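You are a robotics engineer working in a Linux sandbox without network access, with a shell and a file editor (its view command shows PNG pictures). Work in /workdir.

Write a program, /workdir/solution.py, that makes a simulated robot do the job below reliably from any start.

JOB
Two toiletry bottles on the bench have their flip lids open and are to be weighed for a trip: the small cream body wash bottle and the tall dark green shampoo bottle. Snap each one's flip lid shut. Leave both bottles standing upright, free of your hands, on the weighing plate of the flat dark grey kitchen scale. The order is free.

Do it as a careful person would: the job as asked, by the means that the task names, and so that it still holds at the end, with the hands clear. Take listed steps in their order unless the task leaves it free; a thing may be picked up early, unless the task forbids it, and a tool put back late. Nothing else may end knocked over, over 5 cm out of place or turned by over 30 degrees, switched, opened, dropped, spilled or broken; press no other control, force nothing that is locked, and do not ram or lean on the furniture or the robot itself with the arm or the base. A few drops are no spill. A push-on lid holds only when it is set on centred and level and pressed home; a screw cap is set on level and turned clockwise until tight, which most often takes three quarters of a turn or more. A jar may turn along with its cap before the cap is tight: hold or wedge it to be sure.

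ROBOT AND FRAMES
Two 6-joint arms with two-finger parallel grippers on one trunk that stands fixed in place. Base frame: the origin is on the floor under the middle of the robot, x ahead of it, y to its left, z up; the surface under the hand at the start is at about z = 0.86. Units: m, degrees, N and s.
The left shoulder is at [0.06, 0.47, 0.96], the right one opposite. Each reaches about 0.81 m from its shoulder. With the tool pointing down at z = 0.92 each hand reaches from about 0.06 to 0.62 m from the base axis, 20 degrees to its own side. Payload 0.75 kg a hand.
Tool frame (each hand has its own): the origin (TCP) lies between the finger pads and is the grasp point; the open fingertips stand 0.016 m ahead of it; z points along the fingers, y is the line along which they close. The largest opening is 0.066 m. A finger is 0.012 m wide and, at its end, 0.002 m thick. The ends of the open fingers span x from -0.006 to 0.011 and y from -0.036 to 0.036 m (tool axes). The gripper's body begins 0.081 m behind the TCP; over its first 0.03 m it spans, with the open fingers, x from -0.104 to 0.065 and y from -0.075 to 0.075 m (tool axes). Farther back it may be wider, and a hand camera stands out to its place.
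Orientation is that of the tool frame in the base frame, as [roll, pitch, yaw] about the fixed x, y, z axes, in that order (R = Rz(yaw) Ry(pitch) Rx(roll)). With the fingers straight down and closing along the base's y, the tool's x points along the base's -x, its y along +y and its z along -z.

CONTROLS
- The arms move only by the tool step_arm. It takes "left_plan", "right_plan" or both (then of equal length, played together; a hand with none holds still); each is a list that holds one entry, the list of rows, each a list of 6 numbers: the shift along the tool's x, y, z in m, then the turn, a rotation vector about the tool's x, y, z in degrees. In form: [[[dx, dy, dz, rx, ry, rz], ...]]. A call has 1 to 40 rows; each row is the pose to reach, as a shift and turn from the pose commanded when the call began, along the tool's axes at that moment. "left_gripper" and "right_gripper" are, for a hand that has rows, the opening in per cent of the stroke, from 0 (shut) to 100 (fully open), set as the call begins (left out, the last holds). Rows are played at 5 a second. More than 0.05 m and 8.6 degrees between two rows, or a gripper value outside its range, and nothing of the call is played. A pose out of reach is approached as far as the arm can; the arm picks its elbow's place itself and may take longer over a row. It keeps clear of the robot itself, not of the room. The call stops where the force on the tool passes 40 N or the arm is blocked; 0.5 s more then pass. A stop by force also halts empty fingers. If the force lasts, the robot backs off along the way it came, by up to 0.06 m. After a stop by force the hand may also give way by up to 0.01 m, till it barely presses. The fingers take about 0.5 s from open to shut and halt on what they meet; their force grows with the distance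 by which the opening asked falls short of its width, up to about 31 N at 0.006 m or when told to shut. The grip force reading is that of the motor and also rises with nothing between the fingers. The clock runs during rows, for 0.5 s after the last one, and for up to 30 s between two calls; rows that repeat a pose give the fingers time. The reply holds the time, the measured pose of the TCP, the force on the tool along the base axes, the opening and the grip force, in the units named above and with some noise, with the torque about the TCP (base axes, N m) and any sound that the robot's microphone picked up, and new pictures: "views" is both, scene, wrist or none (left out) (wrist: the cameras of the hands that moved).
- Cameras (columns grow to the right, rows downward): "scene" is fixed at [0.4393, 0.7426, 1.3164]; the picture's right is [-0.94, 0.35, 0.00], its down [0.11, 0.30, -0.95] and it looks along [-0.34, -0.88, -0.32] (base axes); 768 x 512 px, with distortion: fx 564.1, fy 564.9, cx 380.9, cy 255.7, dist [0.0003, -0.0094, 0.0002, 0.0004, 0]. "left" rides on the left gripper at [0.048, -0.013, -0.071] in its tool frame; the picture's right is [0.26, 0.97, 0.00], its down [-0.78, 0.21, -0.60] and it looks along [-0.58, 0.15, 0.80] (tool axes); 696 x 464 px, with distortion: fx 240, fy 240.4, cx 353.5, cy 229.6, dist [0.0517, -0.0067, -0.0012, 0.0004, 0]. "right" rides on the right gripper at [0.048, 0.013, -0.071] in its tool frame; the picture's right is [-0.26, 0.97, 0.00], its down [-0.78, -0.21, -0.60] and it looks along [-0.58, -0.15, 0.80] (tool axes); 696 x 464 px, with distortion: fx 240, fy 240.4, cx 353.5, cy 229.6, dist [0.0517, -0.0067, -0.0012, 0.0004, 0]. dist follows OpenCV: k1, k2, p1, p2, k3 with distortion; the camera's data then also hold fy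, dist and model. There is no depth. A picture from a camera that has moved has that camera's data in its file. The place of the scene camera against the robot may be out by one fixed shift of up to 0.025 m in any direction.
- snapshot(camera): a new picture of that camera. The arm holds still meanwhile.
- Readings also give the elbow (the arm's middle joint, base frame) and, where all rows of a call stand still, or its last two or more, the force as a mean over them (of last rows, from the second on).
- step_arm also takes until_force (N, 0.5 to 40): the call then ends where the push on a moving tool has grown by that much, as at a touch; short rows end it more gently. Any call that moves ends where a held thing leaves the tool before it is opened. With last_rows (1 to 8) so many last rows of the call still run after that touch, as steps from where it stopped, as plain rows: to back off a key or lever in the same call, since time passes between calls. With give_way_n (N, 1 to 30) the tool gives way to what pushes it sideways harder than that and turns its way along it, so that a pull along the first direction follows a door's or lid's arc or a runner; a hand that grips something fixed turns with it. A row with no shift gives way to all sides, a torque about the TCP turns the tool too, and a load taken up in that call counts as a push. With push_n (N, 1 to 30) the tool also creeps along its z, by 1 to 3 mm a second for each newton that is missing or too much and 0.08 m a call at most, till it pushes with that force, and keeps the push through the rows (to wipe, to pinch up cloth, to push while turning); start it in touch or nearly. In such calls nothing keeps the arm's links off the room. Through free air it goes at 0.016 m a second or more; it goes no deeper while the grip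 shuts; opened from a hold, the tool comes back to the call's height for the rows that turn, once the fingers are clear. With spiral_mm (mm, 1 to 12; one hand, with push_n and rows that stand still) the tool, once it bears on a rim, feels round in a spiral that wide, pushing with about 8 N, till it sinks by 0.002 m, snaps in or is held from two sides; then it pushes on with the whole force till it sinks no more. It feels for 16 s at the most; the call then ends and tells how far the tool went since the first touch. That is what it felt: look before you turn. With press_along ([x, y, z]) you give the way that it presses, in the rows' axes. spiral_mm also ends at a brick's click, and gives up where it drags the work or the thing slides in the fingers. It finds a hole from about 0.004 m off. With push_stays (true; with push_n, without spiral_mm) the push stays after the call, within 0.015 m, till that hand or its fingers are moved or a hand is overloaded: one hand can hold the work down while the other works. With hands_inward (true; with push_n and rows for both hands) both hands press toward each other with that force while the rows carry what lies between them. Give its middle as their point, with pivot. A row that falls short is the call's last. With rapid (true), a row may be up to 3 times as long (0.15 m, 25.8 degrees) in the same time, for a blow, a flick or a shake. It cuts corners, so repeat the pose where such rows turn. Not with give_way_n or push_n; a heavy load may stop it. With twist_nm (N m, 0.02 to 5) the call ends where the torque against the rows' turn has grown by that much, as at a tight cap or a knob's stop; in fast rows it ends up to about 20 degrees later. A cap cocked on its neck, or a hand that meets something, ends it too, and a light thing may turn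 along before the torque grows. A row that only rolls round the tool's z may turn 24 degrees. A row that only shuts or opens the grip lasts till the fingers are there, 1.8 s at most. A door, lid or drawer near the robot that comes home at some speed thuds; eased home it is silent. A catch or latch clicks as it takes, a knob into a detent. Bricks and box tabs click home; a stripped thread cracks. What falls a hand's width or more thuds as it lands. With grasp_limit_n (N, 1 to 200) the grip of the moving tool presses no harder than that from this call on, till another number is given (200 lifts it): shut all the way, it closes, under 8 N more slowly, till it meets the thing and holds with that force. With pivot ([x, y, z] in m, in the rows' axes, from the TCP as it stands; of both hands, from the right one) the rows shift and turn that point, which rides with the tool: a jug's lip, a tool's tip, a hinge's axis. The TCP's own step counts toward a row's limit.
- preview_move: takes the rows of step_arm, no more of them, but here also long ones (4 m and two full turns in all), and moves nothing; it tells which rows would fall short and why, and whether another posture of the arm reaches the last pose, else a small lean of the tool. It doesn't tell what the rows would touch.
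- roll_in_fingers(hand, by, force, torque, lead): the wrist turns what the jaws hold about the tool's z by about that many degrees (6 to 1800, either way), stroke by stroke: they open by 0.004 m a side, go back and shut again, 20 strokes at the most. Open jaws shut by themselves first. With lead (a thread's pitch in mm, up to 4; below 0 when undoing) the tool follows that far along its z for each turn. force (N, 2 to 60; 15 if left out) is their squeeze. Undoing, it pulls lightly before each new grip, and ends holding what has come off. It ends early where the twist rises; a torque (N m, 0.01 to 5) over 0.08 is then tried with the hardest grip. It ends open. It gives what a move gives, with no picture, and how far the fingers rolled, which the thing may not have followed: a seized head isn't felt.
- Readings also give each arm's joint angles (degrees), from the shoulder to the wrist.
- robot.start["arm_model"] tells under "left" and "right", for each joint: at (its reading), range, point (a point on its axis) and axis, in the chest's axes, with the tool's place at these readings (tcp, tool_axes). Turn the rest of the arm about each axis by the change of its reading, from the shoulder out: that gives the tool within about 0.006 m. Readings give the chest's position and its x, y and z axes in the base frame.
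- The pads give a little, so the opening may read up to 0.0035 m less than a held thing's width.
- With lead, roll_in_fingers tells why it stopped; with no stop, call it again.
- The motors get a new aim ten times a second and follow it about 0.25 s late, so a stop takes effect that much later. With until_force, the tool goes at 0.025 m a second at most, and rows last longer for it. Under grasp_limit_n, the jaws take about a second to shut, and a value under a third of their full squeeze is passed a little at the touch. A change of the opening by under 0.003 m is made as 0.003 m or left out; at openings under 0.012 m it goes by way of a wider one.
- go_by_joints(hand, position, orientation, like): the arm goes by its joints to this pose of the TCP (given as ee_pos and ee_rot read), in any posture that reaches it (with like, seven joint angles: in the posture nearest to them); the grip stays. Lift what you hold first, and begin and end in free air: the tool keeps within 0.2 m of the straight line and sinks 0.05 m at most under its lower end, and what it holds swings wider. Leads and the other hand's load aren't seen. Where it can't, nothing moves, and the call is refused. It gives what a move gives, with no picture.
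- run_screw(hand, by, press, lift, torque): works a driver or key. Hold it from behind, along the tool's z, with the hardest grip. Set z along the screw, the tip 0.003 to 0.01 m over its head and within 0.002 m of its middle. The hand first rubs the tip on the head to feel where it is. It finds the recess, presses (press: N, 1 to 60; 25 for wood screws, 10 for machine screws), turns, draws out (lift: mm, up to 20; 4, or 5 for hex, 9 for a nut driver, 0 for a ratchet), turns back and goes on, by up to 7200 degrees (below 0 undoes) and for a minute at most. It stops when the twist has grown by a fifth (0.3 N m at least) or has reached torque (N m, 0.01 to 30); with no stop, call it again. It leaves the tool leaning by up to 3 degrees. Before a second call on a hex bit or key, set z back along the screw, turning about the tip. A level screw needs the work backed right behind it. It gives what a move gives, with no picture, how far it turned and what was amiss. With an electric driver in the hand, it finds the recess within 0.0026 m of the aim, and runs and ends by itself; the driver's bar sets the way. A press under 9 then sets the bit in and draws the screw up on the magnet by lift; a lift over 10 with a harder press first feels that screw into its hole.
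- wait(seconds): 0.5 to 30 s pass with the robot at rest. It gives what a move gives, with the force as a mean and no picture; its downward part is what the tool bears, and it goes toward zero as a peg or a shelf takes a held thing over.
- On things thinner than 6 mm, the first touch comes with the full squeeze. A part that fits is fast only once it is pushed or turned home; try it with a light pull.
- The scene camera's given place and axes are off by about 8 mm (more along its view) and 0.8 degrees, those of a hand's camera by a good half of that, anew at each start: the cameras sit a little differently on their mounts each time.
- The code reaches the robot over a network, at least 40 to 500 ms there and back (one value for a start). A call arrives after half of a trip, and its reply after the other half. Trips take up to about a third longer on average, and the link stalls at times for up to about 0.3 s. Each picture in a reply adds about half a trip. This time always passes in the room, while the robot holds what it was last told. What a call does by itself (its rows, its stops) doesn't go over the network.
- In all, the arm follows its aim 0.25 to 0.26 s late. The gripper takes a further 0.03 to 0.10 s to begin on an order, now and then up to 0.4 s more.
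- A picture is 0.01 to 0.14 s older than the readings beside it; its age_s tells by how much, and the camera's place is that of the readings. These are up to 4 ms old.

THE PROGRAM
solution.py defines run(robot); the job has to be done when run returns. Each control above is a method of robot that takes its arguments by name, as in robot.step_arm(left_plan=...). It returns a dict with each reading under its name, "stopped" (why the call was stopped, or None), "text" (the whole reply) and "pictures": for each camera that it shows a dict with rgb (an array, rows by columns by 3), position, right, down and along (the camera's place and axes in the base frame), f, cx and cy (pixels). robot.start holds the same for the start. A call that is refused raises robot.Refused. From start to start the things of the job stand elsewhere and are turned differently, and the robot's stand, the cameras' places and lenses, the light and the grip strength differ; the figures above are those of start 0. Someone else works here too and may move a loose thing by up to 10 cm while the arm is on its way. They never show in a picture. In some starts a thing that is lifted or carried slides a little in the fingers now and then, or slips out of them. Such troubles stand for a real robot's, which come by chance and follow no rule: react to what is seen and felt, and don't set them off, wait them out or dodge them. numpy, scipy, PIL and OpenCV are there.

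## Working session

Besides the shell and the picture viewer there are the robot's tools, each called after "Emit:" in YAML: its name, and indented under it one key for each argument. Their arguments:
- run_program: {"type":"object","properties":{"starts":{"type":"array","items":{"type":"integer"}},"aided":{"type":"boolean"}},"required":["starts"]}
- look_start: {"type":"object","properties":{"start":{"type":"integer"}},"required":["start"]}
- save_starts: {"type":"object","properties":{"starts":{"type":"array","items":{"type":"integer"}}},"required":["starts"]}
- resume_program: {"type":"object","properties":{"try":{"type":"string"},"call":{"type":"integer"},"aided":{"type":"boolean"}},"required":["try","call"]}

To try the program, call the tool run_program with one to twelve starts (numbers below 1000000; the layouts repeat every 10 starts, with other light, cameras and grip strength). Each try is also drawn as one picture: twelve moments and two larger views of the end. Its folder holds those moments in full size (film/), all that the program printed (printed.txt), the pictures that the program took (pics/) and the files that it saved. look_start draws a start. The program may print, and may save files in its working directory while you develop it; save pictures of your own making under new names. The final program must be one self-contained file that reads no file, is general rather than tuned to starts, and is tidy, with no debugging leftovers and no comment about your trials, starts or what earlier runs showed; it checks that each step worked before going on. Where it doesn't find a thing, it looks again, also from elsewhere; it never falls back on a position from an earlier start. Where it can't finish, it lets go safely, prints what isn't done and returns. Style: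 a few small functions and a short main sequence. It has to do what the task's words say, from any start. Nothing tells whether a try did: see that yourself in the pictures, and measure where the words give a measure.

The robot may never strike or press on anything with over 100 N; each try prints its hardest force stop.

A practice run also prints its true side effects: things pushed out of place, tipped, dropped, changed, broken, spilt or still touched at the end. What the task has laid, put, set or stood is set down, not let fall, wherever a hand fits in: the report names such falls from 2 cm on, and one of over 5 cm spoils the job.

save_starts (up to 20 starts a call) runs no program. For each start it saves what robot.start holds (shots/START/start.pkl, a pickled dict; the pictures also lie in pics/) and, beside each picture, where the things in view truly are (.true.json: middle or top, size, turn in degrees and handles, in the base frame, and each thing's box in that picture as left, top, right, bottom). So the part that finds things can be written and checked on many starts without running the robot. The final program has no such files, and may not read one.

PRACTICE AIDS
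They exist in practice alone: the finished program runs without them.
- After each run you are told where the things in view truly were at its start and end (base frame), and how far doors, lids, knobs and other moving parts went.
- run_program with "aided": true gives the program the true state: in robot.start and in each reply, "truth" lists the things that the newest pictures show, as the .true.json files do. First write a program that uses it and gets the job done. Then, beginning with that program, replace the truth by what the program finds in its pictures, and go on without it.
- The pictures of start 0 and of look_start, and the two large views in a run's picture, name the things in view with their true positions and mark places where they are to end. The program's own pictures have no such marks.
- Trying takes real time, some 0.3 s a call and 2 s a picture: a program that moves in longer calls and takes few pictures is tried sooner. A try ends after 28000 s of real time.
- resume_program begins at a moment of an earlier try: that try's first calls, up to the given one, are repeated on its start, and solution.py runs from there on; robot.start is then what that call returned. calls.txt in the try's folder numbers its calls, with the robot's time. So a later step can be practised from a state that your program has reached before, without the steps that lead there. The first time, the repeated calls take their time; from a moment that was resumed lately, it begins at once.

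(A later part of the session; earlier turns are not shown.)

View /workdir/dev/w.png

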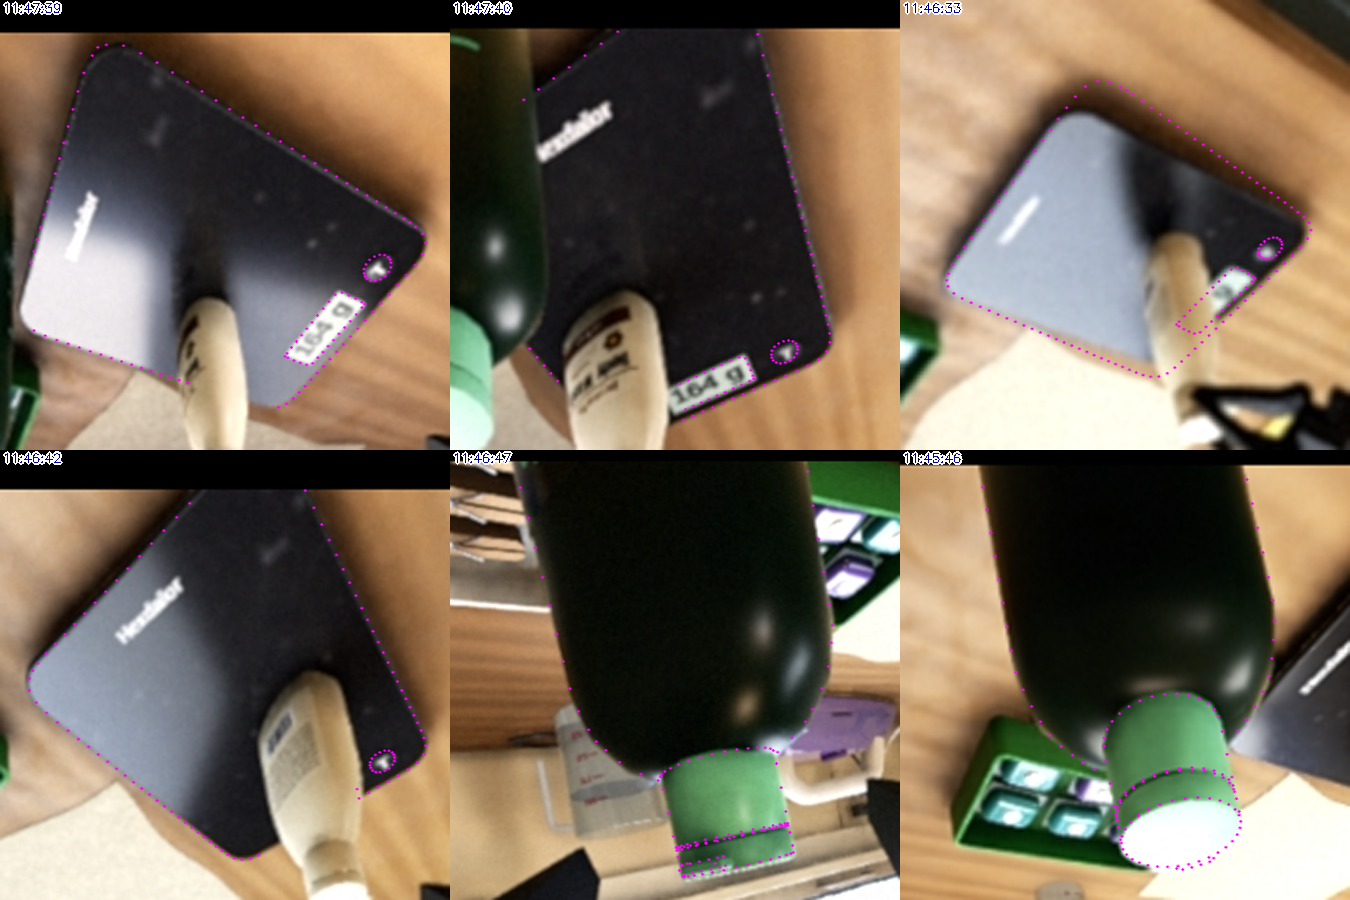

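```bash
cd /workdir/dev && cat build.sh && cat p_head.py p_shape.py p_see.py
```

```text
#!/bin/bash
cd /workdir/dev
python - "$@" <<'P'
import sys
parts=['p_head','p_shape','p_see','p_thing','p_arm','p_job']+sys.argv[1:]
open('/workdir/solution.py','w').write('\n\n\n'.join(open(p+'.py').read().strip('\n') for p in parts)+'\n')
P
python -m py_compile /workdir/solution.py && wc -l /workdir/solution.py
from copy import copy
from itertools import product
from types import SimpleNamespace

import cv2
import numpy as np
from scipy.spatial.transform import Rotation

UP = np.array([0.0, 0.0, 1.0])
BENCH_Z = 0.86
STROKE = 0.066


class Unfinished(Exception):
    """The job cannot be taken any further."""


def unit(v):
    return v / np.linalg.norm(v, axis=-1, keepdims=True)


def level(v):
    return np.asarray(v) * [1, 1, 0]


def turn(rotvec):
    return cv2.Rodrigues(np.array(rotvec, float))[0]


def heading(angle):
    return np.stack([np.cos(angle), np.sin(angle), 0 * angle], -1)


def bearing(v):
    return np.arctan2(v[1], v[0])
# Shapes. A thing is a list of convex parts; its pose is x, y, z, two tilts, yaw and lid angle.
# A bottle's origin is the top of its collar, with x toward the hinge. The scale's origin is
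# the middle of its top, with x toward the display.

HINGE = np.array([0.0155, 0.0, 0.001])


def mesh(grid, weight=1.0, crease=0.0, solid=False, hinged=False):
    """The edges and faces of a part, from a stack of rings of points in mm."""
    grid = grid / 1000
    around, rise = np.roll(grid, -1, 1) - grid, np.diff(grid, axis=0)
    sides, end = unit(np.cross(around[1:] + around[:-1], rise)), np.tile(UP, (1, grid.shape[1], 1))
    faces = np.concatenate([-end, sides, end])
    flat = lambda *arrays: np.concatenate([a.reshape(-1, 3) for a in arrays])
    one, other, planes = flat(faces[:-1], sides), flat(faces[1:], np.roll(sides, 1, 1)), flat(faces[1:], -UP)
    return SimpleNamespace(
        points=flat(grid + around / 2, grid[:-1] + rise / 2), steps=flat(around, rise), one=one, other=other,
        crease=crease * ((one * other).sum(1) < 0.6), weight=weight, solid=solid, hinged=hinged,
        planes=planes, offsets=(planes * flat(grid, grid[0, 0])).sum(1))


def loft(profile, power=2, count=32, centre=(0, 0, 0), **traits):
    """A part with superelliptic sections, from rows of height, half depth and half width in mm."""
    height, depth, width = np.array(profile, float).T
    levels = np.unique(np.concatenate([np.linspace(a, b, int((b - a) / 7) + 2) for a, b in zip(height, height[1:])]))
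    rim = np.exp(1j * np.linspace(0, 2 * np.pi, 721))
    rim /= (abs(rim.real) ** power + abs(rim.imag) ** power) ** (1 / power)
    length = np.r_[0, np.cumsum(np.hypot(np.diff(rim.real) * depth.max(), np.diff(rim.imag) * width.max()))]
    rim = np.interp(np.arange(count) / count * length[-1], length, rim)
    x, y = np.outer(np.interp(levels, height, depth), rim.real), np.outer(np.interp(levels, height, width), rim.imag)
    return mesh(np.stack(np.broadcast_arrays(x, y, levels[:, None]), -1) + centre, **traits)


def bottle_parts(height, profile):
    cap = dict(weight=1.5, crease=0.6, solid=True)
    return [loft(profile, 2.6, centre=(0, 0, -height)),
            loft([(-18.6, 15.2, 15.2), (0, 15.2, 15.2)], **cap),
            loft([(0.5, 15.2, 15.2), (7.5, 15.2, 15.2)], hinged=True, **cap),
            loft([(4.3, 3, 5.5), (6.5, 3, 5.5)], 8, 12, (-16.2, 0, 0), hinged=True, **cap)]


def wedge(side, left, right, front, flare):
    """An open finger's end, or the hole in its inner face, in the tool frame."""
    inner = 33.9 - 0.07 * front
    tip = [(x, inner, front) for x in np.linspace(left, right, 4)] + [(x, inner + 0.3, front) for x in (right, left)]
    taper = [(x, 0.07, -1) for x in np.linspace(-0.31, 0.225, 4)] + [(x, flare, -1) for x in (0.225, -0.31)]
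    grid = tip + np.linspace(front + 20, 0, 13)[:, None, None] * taper
    return mesh((grid * [1, side, 1])[:, ::side], crease=0.3)


FINGERS = [wedge(side, *shape) for shape in ((-2.6, 7.6, 17, 0.36), (1.7, 1.9, -1.6, 0.07)) for side in (1, -1)]
SCALE = [loft([(-5, 108.6, 83.3), (-2, 109.3, 84.3)], 13, 96),
         loft([(-1, 12.6, 30.9), (-0.9, 12.6, 30.9)], 20, 28, (86, 0, 0), weight=1.5),
         loft([(-1, 8.5, 8.5), (1, 8.5, 8.5)], 2, 16, (85.5, 54.6, 0), weight=0.7)]
BODY_WASH = bottle_parts(127, [(0, 15, 26), (8, 18.2, 29.7), (55, 18.5, 30), (70, 18, 28.8), (85, 16.2, 26),
                               (97, 13.3, 21.5), (108, 11, 15)])
SHAMPOO = bottle_parts(197, [(0, 21, 30), (8, 25, 34), (155, 25.2, 33.7), (165, 23, 30.7), (173, 18.5, 24.5),
                             (178, 13.5, 17)])


def frames(pose):
    """Rotation and origin of the fixed parts and of the hinged ones."""
    rot, lid = turn([pose[3], pose[4], 0]) @ turn(UP * pose[5]), turn([0, pose[6], 0])
    return (rot, pose[:3]), (rot @ lid, pose[:3] + rot @ (HINGE - lid @ HINGE))


def outline(parts, pose, eye):
    """Middles, extents, weights and part numbers of the edges that can be seen from the eye."""
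    placed, pieces = frames(pose), []
    for number, part in enumerate(parts):
        rot, origin = placed[part.hinged]
        ray = (eye - origin) @ rot - part.points
        one, other = (part.one * ray).sum(1) > 0, (part.other * ray).sum(1) > 0
        weight = np.where(one != other, 1, part.crease * one) * part.weight
        i = np.flatnonzero(weight)
        pieces.append((part.points[i] @ rot.T + origin, part.steps[i] @ rot.T, weight[i], np.full(len(i), number)))
    points, steps, weights, numbers = (np.concatenate(column) for column in zip(*pieces))
    seen = np.ones(len(points), bool)
    for number, part in enumerate(parts):
        if part.solid:
            rot, origin = placed[part.hinged]
            normals = rot @ part.planes.T
            slope = (eye - points) @ normals + 1e-12
            cut = (part.offsets - 2e-4 - (points - origin) @ normals) / slope
            seen &= (numbers == number) | (np.where(slope < 0, cut, 0).max(1) > np.where(slope > 0, cut, 1).min(1))
    return points[seen], steps[seen], weights[seen], numbers[seen]
# Seeing. Outlines are fitted to a picture's edges; pixels are complex numbers, column + i row.

PAD = 120


def edge_field(rgb):
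    """Edge strength against the local contrast, as a vector at twice the edge's angle."""
    mix = np.float32([[1, 1, 1], [2.25, 0, -2.25], [-1.125, 2.25, -1.125]]) / 3
    image = cv2.GaussianBlur(np.float32(rgb) @ mix.T, (0, 0), 0.7)
    slope = (cv2.Scharr(image, -1, 1, 0) + 1j * cv2.Scharr(image, -1, 0, 1)) / 32
    doubled, energy = -(slope**2).sum(-1), (abs(slope) ** 2).sum(-1)
    field = cv2.GaussianBlur(np.dstack([doubled.real, doubled.imag]), (0, 0), 0.6)
    return field / (0.7 * np.linalg.norm(field, axis=2) + cv2.GaussianBlur(energy, (0, 0), 3) + 4)[..., None]


def sample(image, pixels):
    return cv2.remap(image, np.float32(pixels.real), np.float32(pixels.imag), cv2.INTER_LINEAR)


def ranked(guesses):
    return [pose for _, pose in sorted(guesses, key=lambda guess: -guess[0])]


class View:
    """A hand camera's picture and place. What lies behind the hidden sets of points is left out."""

    def __init__(self, picture, eye, axes, hidden=()):
        self.picture, self.eye, self.axes, self.hidden = picture, eye, axes, hidden
        self.field, free = edge_field(picture["rgb"]), np.ones(picture["rgb"].shape[:2], np.uint8)
        for pixels in map(self.project, hidden):
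            cv2.fillConvexPoly(free, cv2.convexHull(np.int32(np.c_[pixels.real, pixels.imag])), 0)
        self.free = cv2.erode(free, np.ones((5, 5)))
        angles = np.arange(8) * np.pi / 4
        votes = np.maximum(self.field @ np.float32([np.cos(angles), np.sin(angles)]), 0) ** 2
        votes = cv2.GaussianBlur(cv2.dilate(votes, np.ones((3, 3))), (0, 0), 1.2)
        votes = (votes - cv2.blur(votes, (21, 21))) * self.free[..., None]
        self.votes = np.pad(votes, [(PAD, PAD), (PAD, PAD), (0, 0)])

    def halved(self):
        """The same view at half the size, where outlines are drawn in from farther off."""
        small = dict(self.picture, rgb=cv2.pyrDown(self.picture["rgb"]))
        small.update({key: small[key] / 2 for key in ("f", "fy", "cx", "cy")})
        return View(small, self.eye, self.axes, self.hidden)

    def project(self, points):
        lens, local = self.picture, (points - self.eye) @ self.axes
        z = (local[..., 0] + 1j * local[..., 1]) / np.maximum(local[..., 2], 1e-3)
        (k1, k2, p1, p2), r2 = lens["dist"][:4], np.minimum(abs(z) ** 2, 4)
        z = z * (1 + k1 * r2 + k2 * r2**2) + 2 * r2 * (p2 + 1j * p1) + z * z * (p2 - 1j * p1)
        return lens["f"] * z.real + lens["cx"] + 1j * (lens["fy"] * z.imag + lens["cy"])

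    def ray(self, pixels):
        lens = self.picture
        bent = (pixels.real - lens["cx"]) / lens["f"] + 1j * (pixels.imag - lens["cy"]) / lens["fy"]
        z = bent
        for _ in range(4):
            z = bent / (1 + lens["dist"][0] * abs(z) ** 2 + lens["dist"][1] * abs(z) ** 4)
        return unit(np.stack([z.real, z.imag, np.ones_like(z.real)], -1) @ self.axes.T)

    def trace(self, parts, pose):
        """The outline in the picture."""
        points, steps, weights, numbers = outline(parts, pose, self.eye)
        pixels, runs = self.project(points), self.project(points + steps / 2) - self.project(points - steps / 2)
        lengths = weights * np.minimum(abs(runs), 12)
        return SimpleNamespace(points=points, numbers=numbers, pixels=pixels, along=runs / (abs(runs) + 1e-9),
                               lengths=lengths, weights=lengths * sample(self.free, pixels[:, None])[:, 0])

    def across(self, line, offsets):
        """How well the picture's edges agree with the outline, at offsets across it."""
        along = line.along[:, None]
        field = sample(self.field, line.pixels[:, None] + 1j * along * offsets)
        return field[..., 0] * (along**2).real + field[..., 1] * (along**2).imag

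    def slide(self, parts, pose, reach):
        """The vote for the best shift of the outline by up to reach pixels, and the pose so shifted."""
        line, (rows, columns) = self.trace(parts, pose), self.votes.shape[:2]
        u, v = np.int32(line.pixels.real + PAD + 0.5), np.int32(line.pixels.imag + PAD + 0.5)
        inside = (u >= reach) & (u < columns - reach) & (v >= reach) & (v < rows - reach)
        cells = (v * columns + u) * 8 + np.int32(np.round(np.angle(line.along) * 8 / np.pi)) % 8
        du, dv = (g.ravel() for g in np.mgrid[-reach:reach + 1:2, -reach:reach + 1:2])
        votes = line.lengths[inside] @ self.votes.take(cells[inside, None] + (dv * columns + du) * 8)
        best = votes.argmax()
        ray = self.ray(self.project(pose[:3]) + du[best] + 1j * dv[best])
        return votes[best] / line.lengths.sum(), np.r_[self.eye + ray * np.linalg.norm(pose[:3] - self.eye), pose[3:]]

    def refine(self, parts, pose, prior, spread):
        """Draws the outline onto the nearest edges, with the pose tied to the prior by its spread."""
        for reach in (5, 4, 3, 3, 2, 2, 1.5, 1.2, 1.2):
            line, offsets = self.trace(parts, pose), np.arange(-2 * reach - 1, 2 * reach + 1.1, 0.5)
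            odds = np.maximum(self.across(line, offsets), 0) ** 4 * np.exp(-0.5 * (offsets / reach) ** 2)
            total = odds.sum(1) + 1e-9
            shift = odds @ offsets / total
            blur = odds @ offsets**2 / total - shift**2
            trust = line.weights / 8 * total / (total + 0.06) / (blur + 0.5) / (1 + (shift / reach) ** 2)
            rot, lever = frames(pose)[0][0], line.points - pose[:3]
            hinged = np.array([part.hinged for part in parts])[line.numbers, None]
            moves = [axis + 0 * lever for axis in np.eye(3)]
            moves += [np.cross(axis, lever) for axis in (*np.eye(3)[:2], rot[:, 2])]
            moves += [np.cross(rot[:, 1], lever - rot @ HINGE) * hinged]
            slopes = ((self.project(line.points + 1e-5 * np.array(moves)) - line.pixels) / (1e-5j * line.along)).real
            pose = pose + np.linalg.solve(slopes * trust @ slopes.T + np.diag(spread**-2),
                                          slopes * trust @ shift + (prior - pose) / spread**2)
            pose[6] = np.clip(pose[6], 0, np.radians(150))
        return self.judge(parts, pose, np.sum(((pose - prior) / spread) ** 2))

    def judge(self, parts, pose, stretch):
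        """A fit: the edge contrast on each part, on the two main ones (match) and summed (merit)."""
        line = self.trace(parts, pose)
        edges = self.across(line, np.array([0, -0.7, 0.7, -5, -3.5, 3.5, 5]))
        contrast = edges[:, :3].max(1) - 0.7 * np.maximum(edges[:, 3:].mean(1), 0)
        groups = line.numbers * 4 + np.int32(np.round(np.angle(line.along) * 4 / np.pi)) % 4
        sums, lengths = (np.bincount(groups, w, 4 * len(parts)) for w in (line.weights * contrast, line.weights))
        logs, counts = np.log(np.maximum(sums / (lengths + 1), 0.05)), lengths / (lengths + 15)
        mean = lambda some: np.exp((logs[some] @ counts[some] - 1) / (counts[some].sum() + 0.33))
        return SimpleNamespace(pose=pose, match=np.sqrt(mean(slice(4)) * mean(slice(4, 8))), whole=mean(slice(None)),
                               merit=line.weights @ (contrast - 0.25) - stretch)


def find_mount(picture, eye, axes):
    """The camera's true place and axes on its hand, from the open fingers in its picture."""
    view, rest, spread = View(picture, eye, axes), np.zeros(7), np.array([0.005] * 3 + [0.008] * 4)
    shifts = product([-0.008, -0.003, 0.003, 0.008], [-0.008, -0.003, 0.003, 0.008], np.arange(-3, 4) * 0.004)
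    guesses = ranked(view.slide(FINGERS, np.r_[shift, rest[3:]], 8) for shift in shifts)
    fits = [view.refine(FINGERS, pose, rest, spread) for pose in guesses[:20]]
    rot, origin = frames(max(fits, key=lambda fit: fit.whole).pose)[0]
    return (eye - origin) @ rot, rot.T @ axes


def finger_hulls(width):
    """Points that enclose each finger at this opening, in the tool frame."""
    tips = [part.points[part.points[:, 2].argmax()] for part in FINGERS[:2]]
    return [np.r_[part.points, 1.7 * part.points - 0.7 * tip] - [0, np.sign(tip[1]) * (STROKE - width) / 2, 0]
            for part, tip in zip(FINGERS, tips)]
```

```bash
cd /workdir/dev && cat p_thing.py p_arm.py
```

```text
OPEN = np.radians(110)


class Thing:
    """Something to be found: its shape, a colour test for probe points on it, and where it was last seen."""

    def __init__(self, name, parts, height, probes, tint):
        self.name, self.parts, self.height, self.probes, self.tint = name, parts, height, np.array(probes), tint
        self.hinged, self.floor, self.pose, self.sighting = parts[-1].hinged, BENCH_Z, None, None

    @property
    def top(self):
        return self.pose[:3]

    @property
    def lid(self):
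        return np.degrees(self.pose[6])

    def points(self, which=slice(None)):
        placed = frames(self.pose)
        return np.concatenate([p.points @ placed[p.hinged][0].T + placed[p.hinged][1] for p in self.parts[which]])

    def refine(self, view, pose):
        prior = np.r_[pose[:2], self.floor + self.height, 0, 0, pose[5:]]
        return view.refine(self.parts, pose, prior, np.array([0.05, 0.05, 0.02, 0.06, 0.06, 0.3, 0.3]))

    def tinted(self, view, pose):
        rot, origin = frames(pose)[0]
        pixels = view.project(self.probes @ rot.T + origin)[:, None]
        return self.tint(*np.median(sample(view.picture["rgb"], pixels)[:, 0], 0))

    def search(self, view, centre, radius):
        """Fits from a scan of the whole picture, for the thing standing within radius of the centre."""
        fits, yaws = [], np.radians(np.arange(0, 360, 30 if self.hinged else 10))
        lid = OPEN if self.pose is None else self.pose[6]
        for stage in ([view.halved(), view] if self.hinged else [view.halved()]):
            rows, columns = np.nonzero(stage.free[12::24, 12::24])
            rays = stage.ray(12 + 12j + 24 * (columns + 1j * rows))
            spots = stage.eye + rays * (self.floor + self.height - stage.eye[2]) / np.minimum(rays[:, 2:], -1e-3)
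            spots = spots[np.linalg.norm(level(spots - centre), axis=1) < radius]
            guesses = ranked(stage.slide(self.parts, np.r_[s, 0, 0, yaw, lid], 14) for s, yaw in product(spots, yaws))
            guesses = [pose for pose in guesses[:200] if self.tinted(stage, pose)]
            fits += [self.refine(view, self.refine(stage, pose).pose) for pose in guesses[:20]]
        return [fit for fit in fits if self.tinted(view, fit.pose)]

    def track(self, view, pose):
        """Fits close to a pose."""
        guesses = [np.r_[view.eye + (pose[:3] - view.eye) * far, 0, 0, pose[5:]] for far in (0.92, 1, 1.08)]
        return [self.refine(view, self.refine(stage, stage.slide(self.parts, guess, 24)[1]).pose)
                for stage, guess in product((view.halved(), view), guesses)]

    def read_lid(self, view, pose):
        """The best fit over all yaws and lid angles. A shut lid doesn't show front from back, so that is kept."""
        fits = [self.refine(view, np.r_[pose[:5], self.pose[5:]])]
        for lid in (0, 20, 45, 70, 90, 110, 140):
            yaws = self.pose[5] + np.radians(np.arange(-180, 180, 15)) * (1 if lid > 30 else 0.4)
            guesses = ranked(view.slide(self.parts, np.r_[pose[:5], yaw, np.radians(lid)], 14) for yaw in yaws)
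            fits += [self.refine(view, guess) for guess in guesses[:6]]
        return max(fits, key=lambda fit: fit.merit + 8 * (np.cos(fit.pose[5:] - self.pose[5:]) > 0.95).sum())

    def find(self, view):
        """The thing in this view, at or around its last place; None if it isn't seen."""
        def score(fit):
            near = np.linalg.norm(fit.pose[:3] - self.top) < 0.03
            return fit.match - 0.05 if not near else fit.match if self.hinged else fit.whole

        fits = self.track(view, self.pose)
        if max(map(score, fits)) < 0.34:
            fits += self.search(view, self.top, 0.17)
        best = max(fits, key=score).pose
        fit = self.read_lid(view, best) if self.hinged else max(fits + self.track(view, best), key=score)
        return fit if score(fit) > 0.22 else None


def things():
    return (Thing("body wash", BODY_WASH, 0.127, list(product((-0.007, 0.007), (-0.007, 0.007), [0])),
                  lambda r, g, b: r > 100 and b > 0.68 * r and g < r + 15),
            Thing("shampoo", SHAMPOO, 0.197, [(0, 0, z) for z in np.linspace(-0.1, -0.04, 5)],
                  lambda r, g, b: r < 80),
            Thing("scale", SCALE, 0.018, list(product((-0.07, 0, 0.05), (-0.05, 0, 0.05), [0])),
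                  lambda r, g, b: r < b + 30))
# Moving.

SAFE_Z = 1.13


def tool_axes(azimuth, pitch, roll=0.0):
    """Tool frames whose fingers point along azimuth, pitch below level (radians)."""
    angles = np.stack(np.broadcast_arrays(azimuth, np.pi / 2 + pitch, roll), -1)
    return Rotation.from_euler("ZYZ", angles).as_matrix()


def camera_axes(picture):
    return np.transpose([picture["right"], picture["down"], picture["along"]])


class Arm:
    """One arm, moved to absolute poses. Joint friction is fed forward; joint offsets are learnt from what it sees."""

    def __init__(self, robot, side):
        self.robot, self.side = robot, side
        model, picture = robot.start["arm_model"][side], robot.start["pictures"][side]
        points = np.array(model["point"])
        self.shoulder = points[1] + robot.start["chest position"]
        self.upper, self.fore, self.hand = np.linalg.norm(np.diff([*points[1::2], model["tcp"]], axis=0), axis=1)
        self.perch = np.array([0.27, 0.27 * np.sign(self.shoulder[1]), 1.28])
        self.slack, self.offsets, self.lessons, self.clicked = np.zeros(3), np.zeros(6), [], False
        self.read(robot.start)
        pos, axes = self.raw
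        self.nominal = (picture["position"] - pos) @ axes, axes.T @ camera_axes(picture)
        self.eye, self.optics = find_mount(picture, *self.nominal)

    def read(self, reply):
        self.reply, self.stopped, self.width = reply, reply.get("stopped"), reply[self.side + "_width"]
        self.clicked |= "click" in reply.get("text", "")
        axes = Rotation.from_euler("xyz", reply[self.side + "_ee_rot"], degrees=True).as_matrix()
        self.raw = np.array(reply[self.side + "_ee_pos"]), axes

    @property
    def pose(self):
        return self.bend(*self.raw, self.offsets)

    def azimuth(self, point):
        return bearing(point - self.shoulder)

    def posture(self, pos, axes):
        """Base, shoulder and elbow angles for tool poses, and the wrist's offset from the shoulder."""
        wrist = pos - self.hand * axes[..., 2] - self.shoulder
        span = np.linalg.norm(wrist, axis=-1)
        corner = lambda a, b: np.arccos(np.clip((span**2 + a * a - b * b) / (2 * span * a), -1, 1))
        rise, drop = corner(self.upper, self.fore), corner(self.fore, self.upper)
        base = np.arctan2(wrist[..., 1], wrist[..., 0])
        return np.stack([base, -np.arcsin(wrist[..., 2] / span) - rise, rise + drop], -1), wrist

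    def strain(self, pos, axes):
        """Zero for easy poses, growing toward the edge of reach and the wrist's limits."""
        q, wrist = self.posture(pos, axes)
        span, reach = np.linalg.norm(wrist, axis=-1), np.linalg.norm(wrist[..., :2], axis=-1)
        slope = (q[..., 1] + q[..., 2])[..., None]
        forearm = heading(q[..., 0]) * np.cos(slope) - UP * np.sin(slope)
        below = -heading(q[..., 0]) * np.sin(slope) - UP * np.cos(slope)
        bend = np.degrees(np.arctan2((axes[..., 2] * below).sum(-1), (axes[..., 2] * forearm).sum(-1)))
        excess = [(span - (self.upper + self.fore - 0.04)) / 0.015, (0.17 - reach) / 0.03,
                  (22 - bend) / 8, (bend - 108) / 6]
        return sum(np.maximum(e, 0) ** 2 for e in excess)

    def joints(self, pos, axes):
        """A point on each joint's axis and its direction, from the shoulder out."""
        q, wrist = self.posture(pos, axes)
        across = np.cross(UP, heading(q[0]))
        elbow = self.upper * turn(across * q[1]) @ heading(q[0])
        forearm = unit(wrist - elbow)
        return (self.shoulder + np.array([0 * UP, 0 * UP, elbow, wrist, wrist, wrist]),
                np.array([UP, across, across, forearm, unit(np.cross(forearm, axes[:, 2])), axes[:, 2]]))

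    def bend(self, pos, axes, angles):
        """The tool's pose with each joint turned on by its angle."""
        for point, axis, angle in reversed(list(zip(*self.joints(pos, axes), angles))):
            rot = turn(axis * angle)
            pos, axes = point + rot @ (pos - point), rot @ axes
        return pos, axes

    def lead(self, pos, axes):
        """The command under which friction and sag leave the readings at this pose."""
        far = np.hypot(*self.posture(pos, axes)[1][:2]) - 0.35
        return self.bend(pos, axes, np.radians(self.slack * [0.13, 0.9 + 2.0 * far, 0.42] - UP[[0, 2, 1]] * (0.7 + 3.3 * far)))

    def step(self, rows, opening):
        orders = {self.side + "_plan": [rows]}
        if opening is not None:
            orders[self.side + "_gripper"] = 100 * opening / STROKE
        self.read(self.robot.step_arm(**orders))
        return not self.stopped

    def play(self, poses, opening):
        """Runs through tool poses, one a row, in a single call; False if it was stopped."""
        start_pos, start_axes = self.raw if self.stopped else self.lead(*self.raw)
        rows, last = [], self.posture(*self.pose)[0]
        for pose in poses:
            q = self.posture(*pose)[0]
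            self.slack, last = np.clip(self.slack + np.clip(np.degrees(q - last) / 0.1, -1, 1), -1, 1), q
            pos, axes = self.lead(*self.bend(*pose, -self.offsets))
            spin = Rotation.from_matrix(start_axes.T @ axes).as_rotvec(degrees=True)
            rows.append(np.r_[start_axes.T @ (pos - start_pos), spin].tolist())
        return self.step(rows, opening)

    def move(self, pos, axes, speed=0.1, opening=None):
        """Goes to a pose in a straight line, easing in and out; False if it was stopped."""
        start_pos, start_axes = self.pose
        spin = Rotation.from_matrix(axes @ start_axes.T).as_rotvec()
        seconds = max(np.linalg.norm(pos - start_pos) / speed, np.linalg.norm(spin) / 0.5)
        shares = (1 - np.cos(np.linspace(0, np.pi, int(8 * seconds) + 3)[1:])) / 2
        poses = [(start_pos + s * (pos - start_pos), turn(s * spin) @ start_axes) for s in shares]
        return all(self.play(poses[first:first + 40], opening) for first in range(0, len(poses), 40))

    def settle(self, pos, axes, speed=0.04):
        """Moves to a pose and corrects what is left; False if it was stopped."""
        for _ in range(3):
            if np.linalg.norm(self.pose[0] - pos) > 0.0015 and not self.move(pos, axes, speed):
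                return False
        return True

    def travel(self, pos, axes):
        """Goes to a pose by a way that passes above the bottles."""
        raised = lambda p, a: (p + (UP - a[:, 2]) * max(SAFE_Z - p[2], 0) / (1 - a[2, 2]), a)
        for goal in (raised(*self.pose), raised(pos, axes), (pos, axes)):
            if np.linalg.norm(self.pose[0] - goal[0]) + 0.2 * np.linalg.norm(self.pose[1] - goal[1]) > 0.015:
                if not (self.move(*goal) or self.move(*goal, speed=0.04)):
                    raise Unfinished(f"the {self.side} arm is blocked")

    def rest(self, swing=-15, pitch=72):
        """Goes high up on its own side, from where the camera overlooks the bench."""
        self.travel(self.perch, tool_axes(*np.radians([swing * np.sign(self.perch[1]), pitch])))

    def overlook(self, point):
        """Goes high up on its own side and turns the camera toward a point."""
        way = unit(point - self.perch)
        self.travel(self.perch, tool_axes(bearing(way), min(0.3 - np.arcsin(way[2]), 1.4)))

    def grip(self, opening):
        self.step([[0.0] * 6] * 5, opening)

    def view(self, hidden=()):
        picture = self.robot.snapshot(camera=self.side)["pictures"][self.side]
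        axes = Rotation.from_matrix(camera_axes(picture) @ self.nominal[1].T).as_matrix()
        self.raw = picture["position"] - axes @ self.nominal[0], axes
        pos, axes = self.pose
        fingers = [pos + hull @ axes.T for hull in finger_hulls(self.width)]
        return View(picture, pos + axes @ self.eye, axes @ self.optics, [*fingers, *hidden])

    def learn(self, thing, pose):
        """Sets the joint offsets so that things stand upright on their floor and stay put between two looks."""
        points, axes = self.joints(*self.pose)
        slopes = np.c_[np.cross(axes, pose[:3] - points), axes].T
        lesson = np.c_[slopes, pose[:6] - slopes @ self.offsets]
        blur = 0.002 + 0.01 * np.linalg.norm(pose[:3] - self.pose[0])
        self.lessons += [(lesson[2] - np.eye(7)[6] * (thing.floor + thing.height)) / blur, *lesson[3:5] / 0.016]
        if thing.sighting and thing.sighting[0] is self and np.linalg.norm(pose[:3] - thing.top) < 0.03:
            self.lessons += list((lesson - thing.sighting[1])[:2] / (1.4 * blur))
        rows, weights = np.array(self.lessons), 1.0
        for _ in range(8):
            normal = rows.T * weights @ rows
            self.offsets = -np.linalg.solve(normal[:6, :6] + np.eye(6) / 0.05**2, normal[:6, 6])
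            weights = 1 / (1 + (rows @ np.r_[self.offsets, 1] / 2) ** 2)
        thing.pose, thing.sighting = np.r_[lesson @ np.r_[self.offsets, 1], pose[6]], (self, lesson)
```

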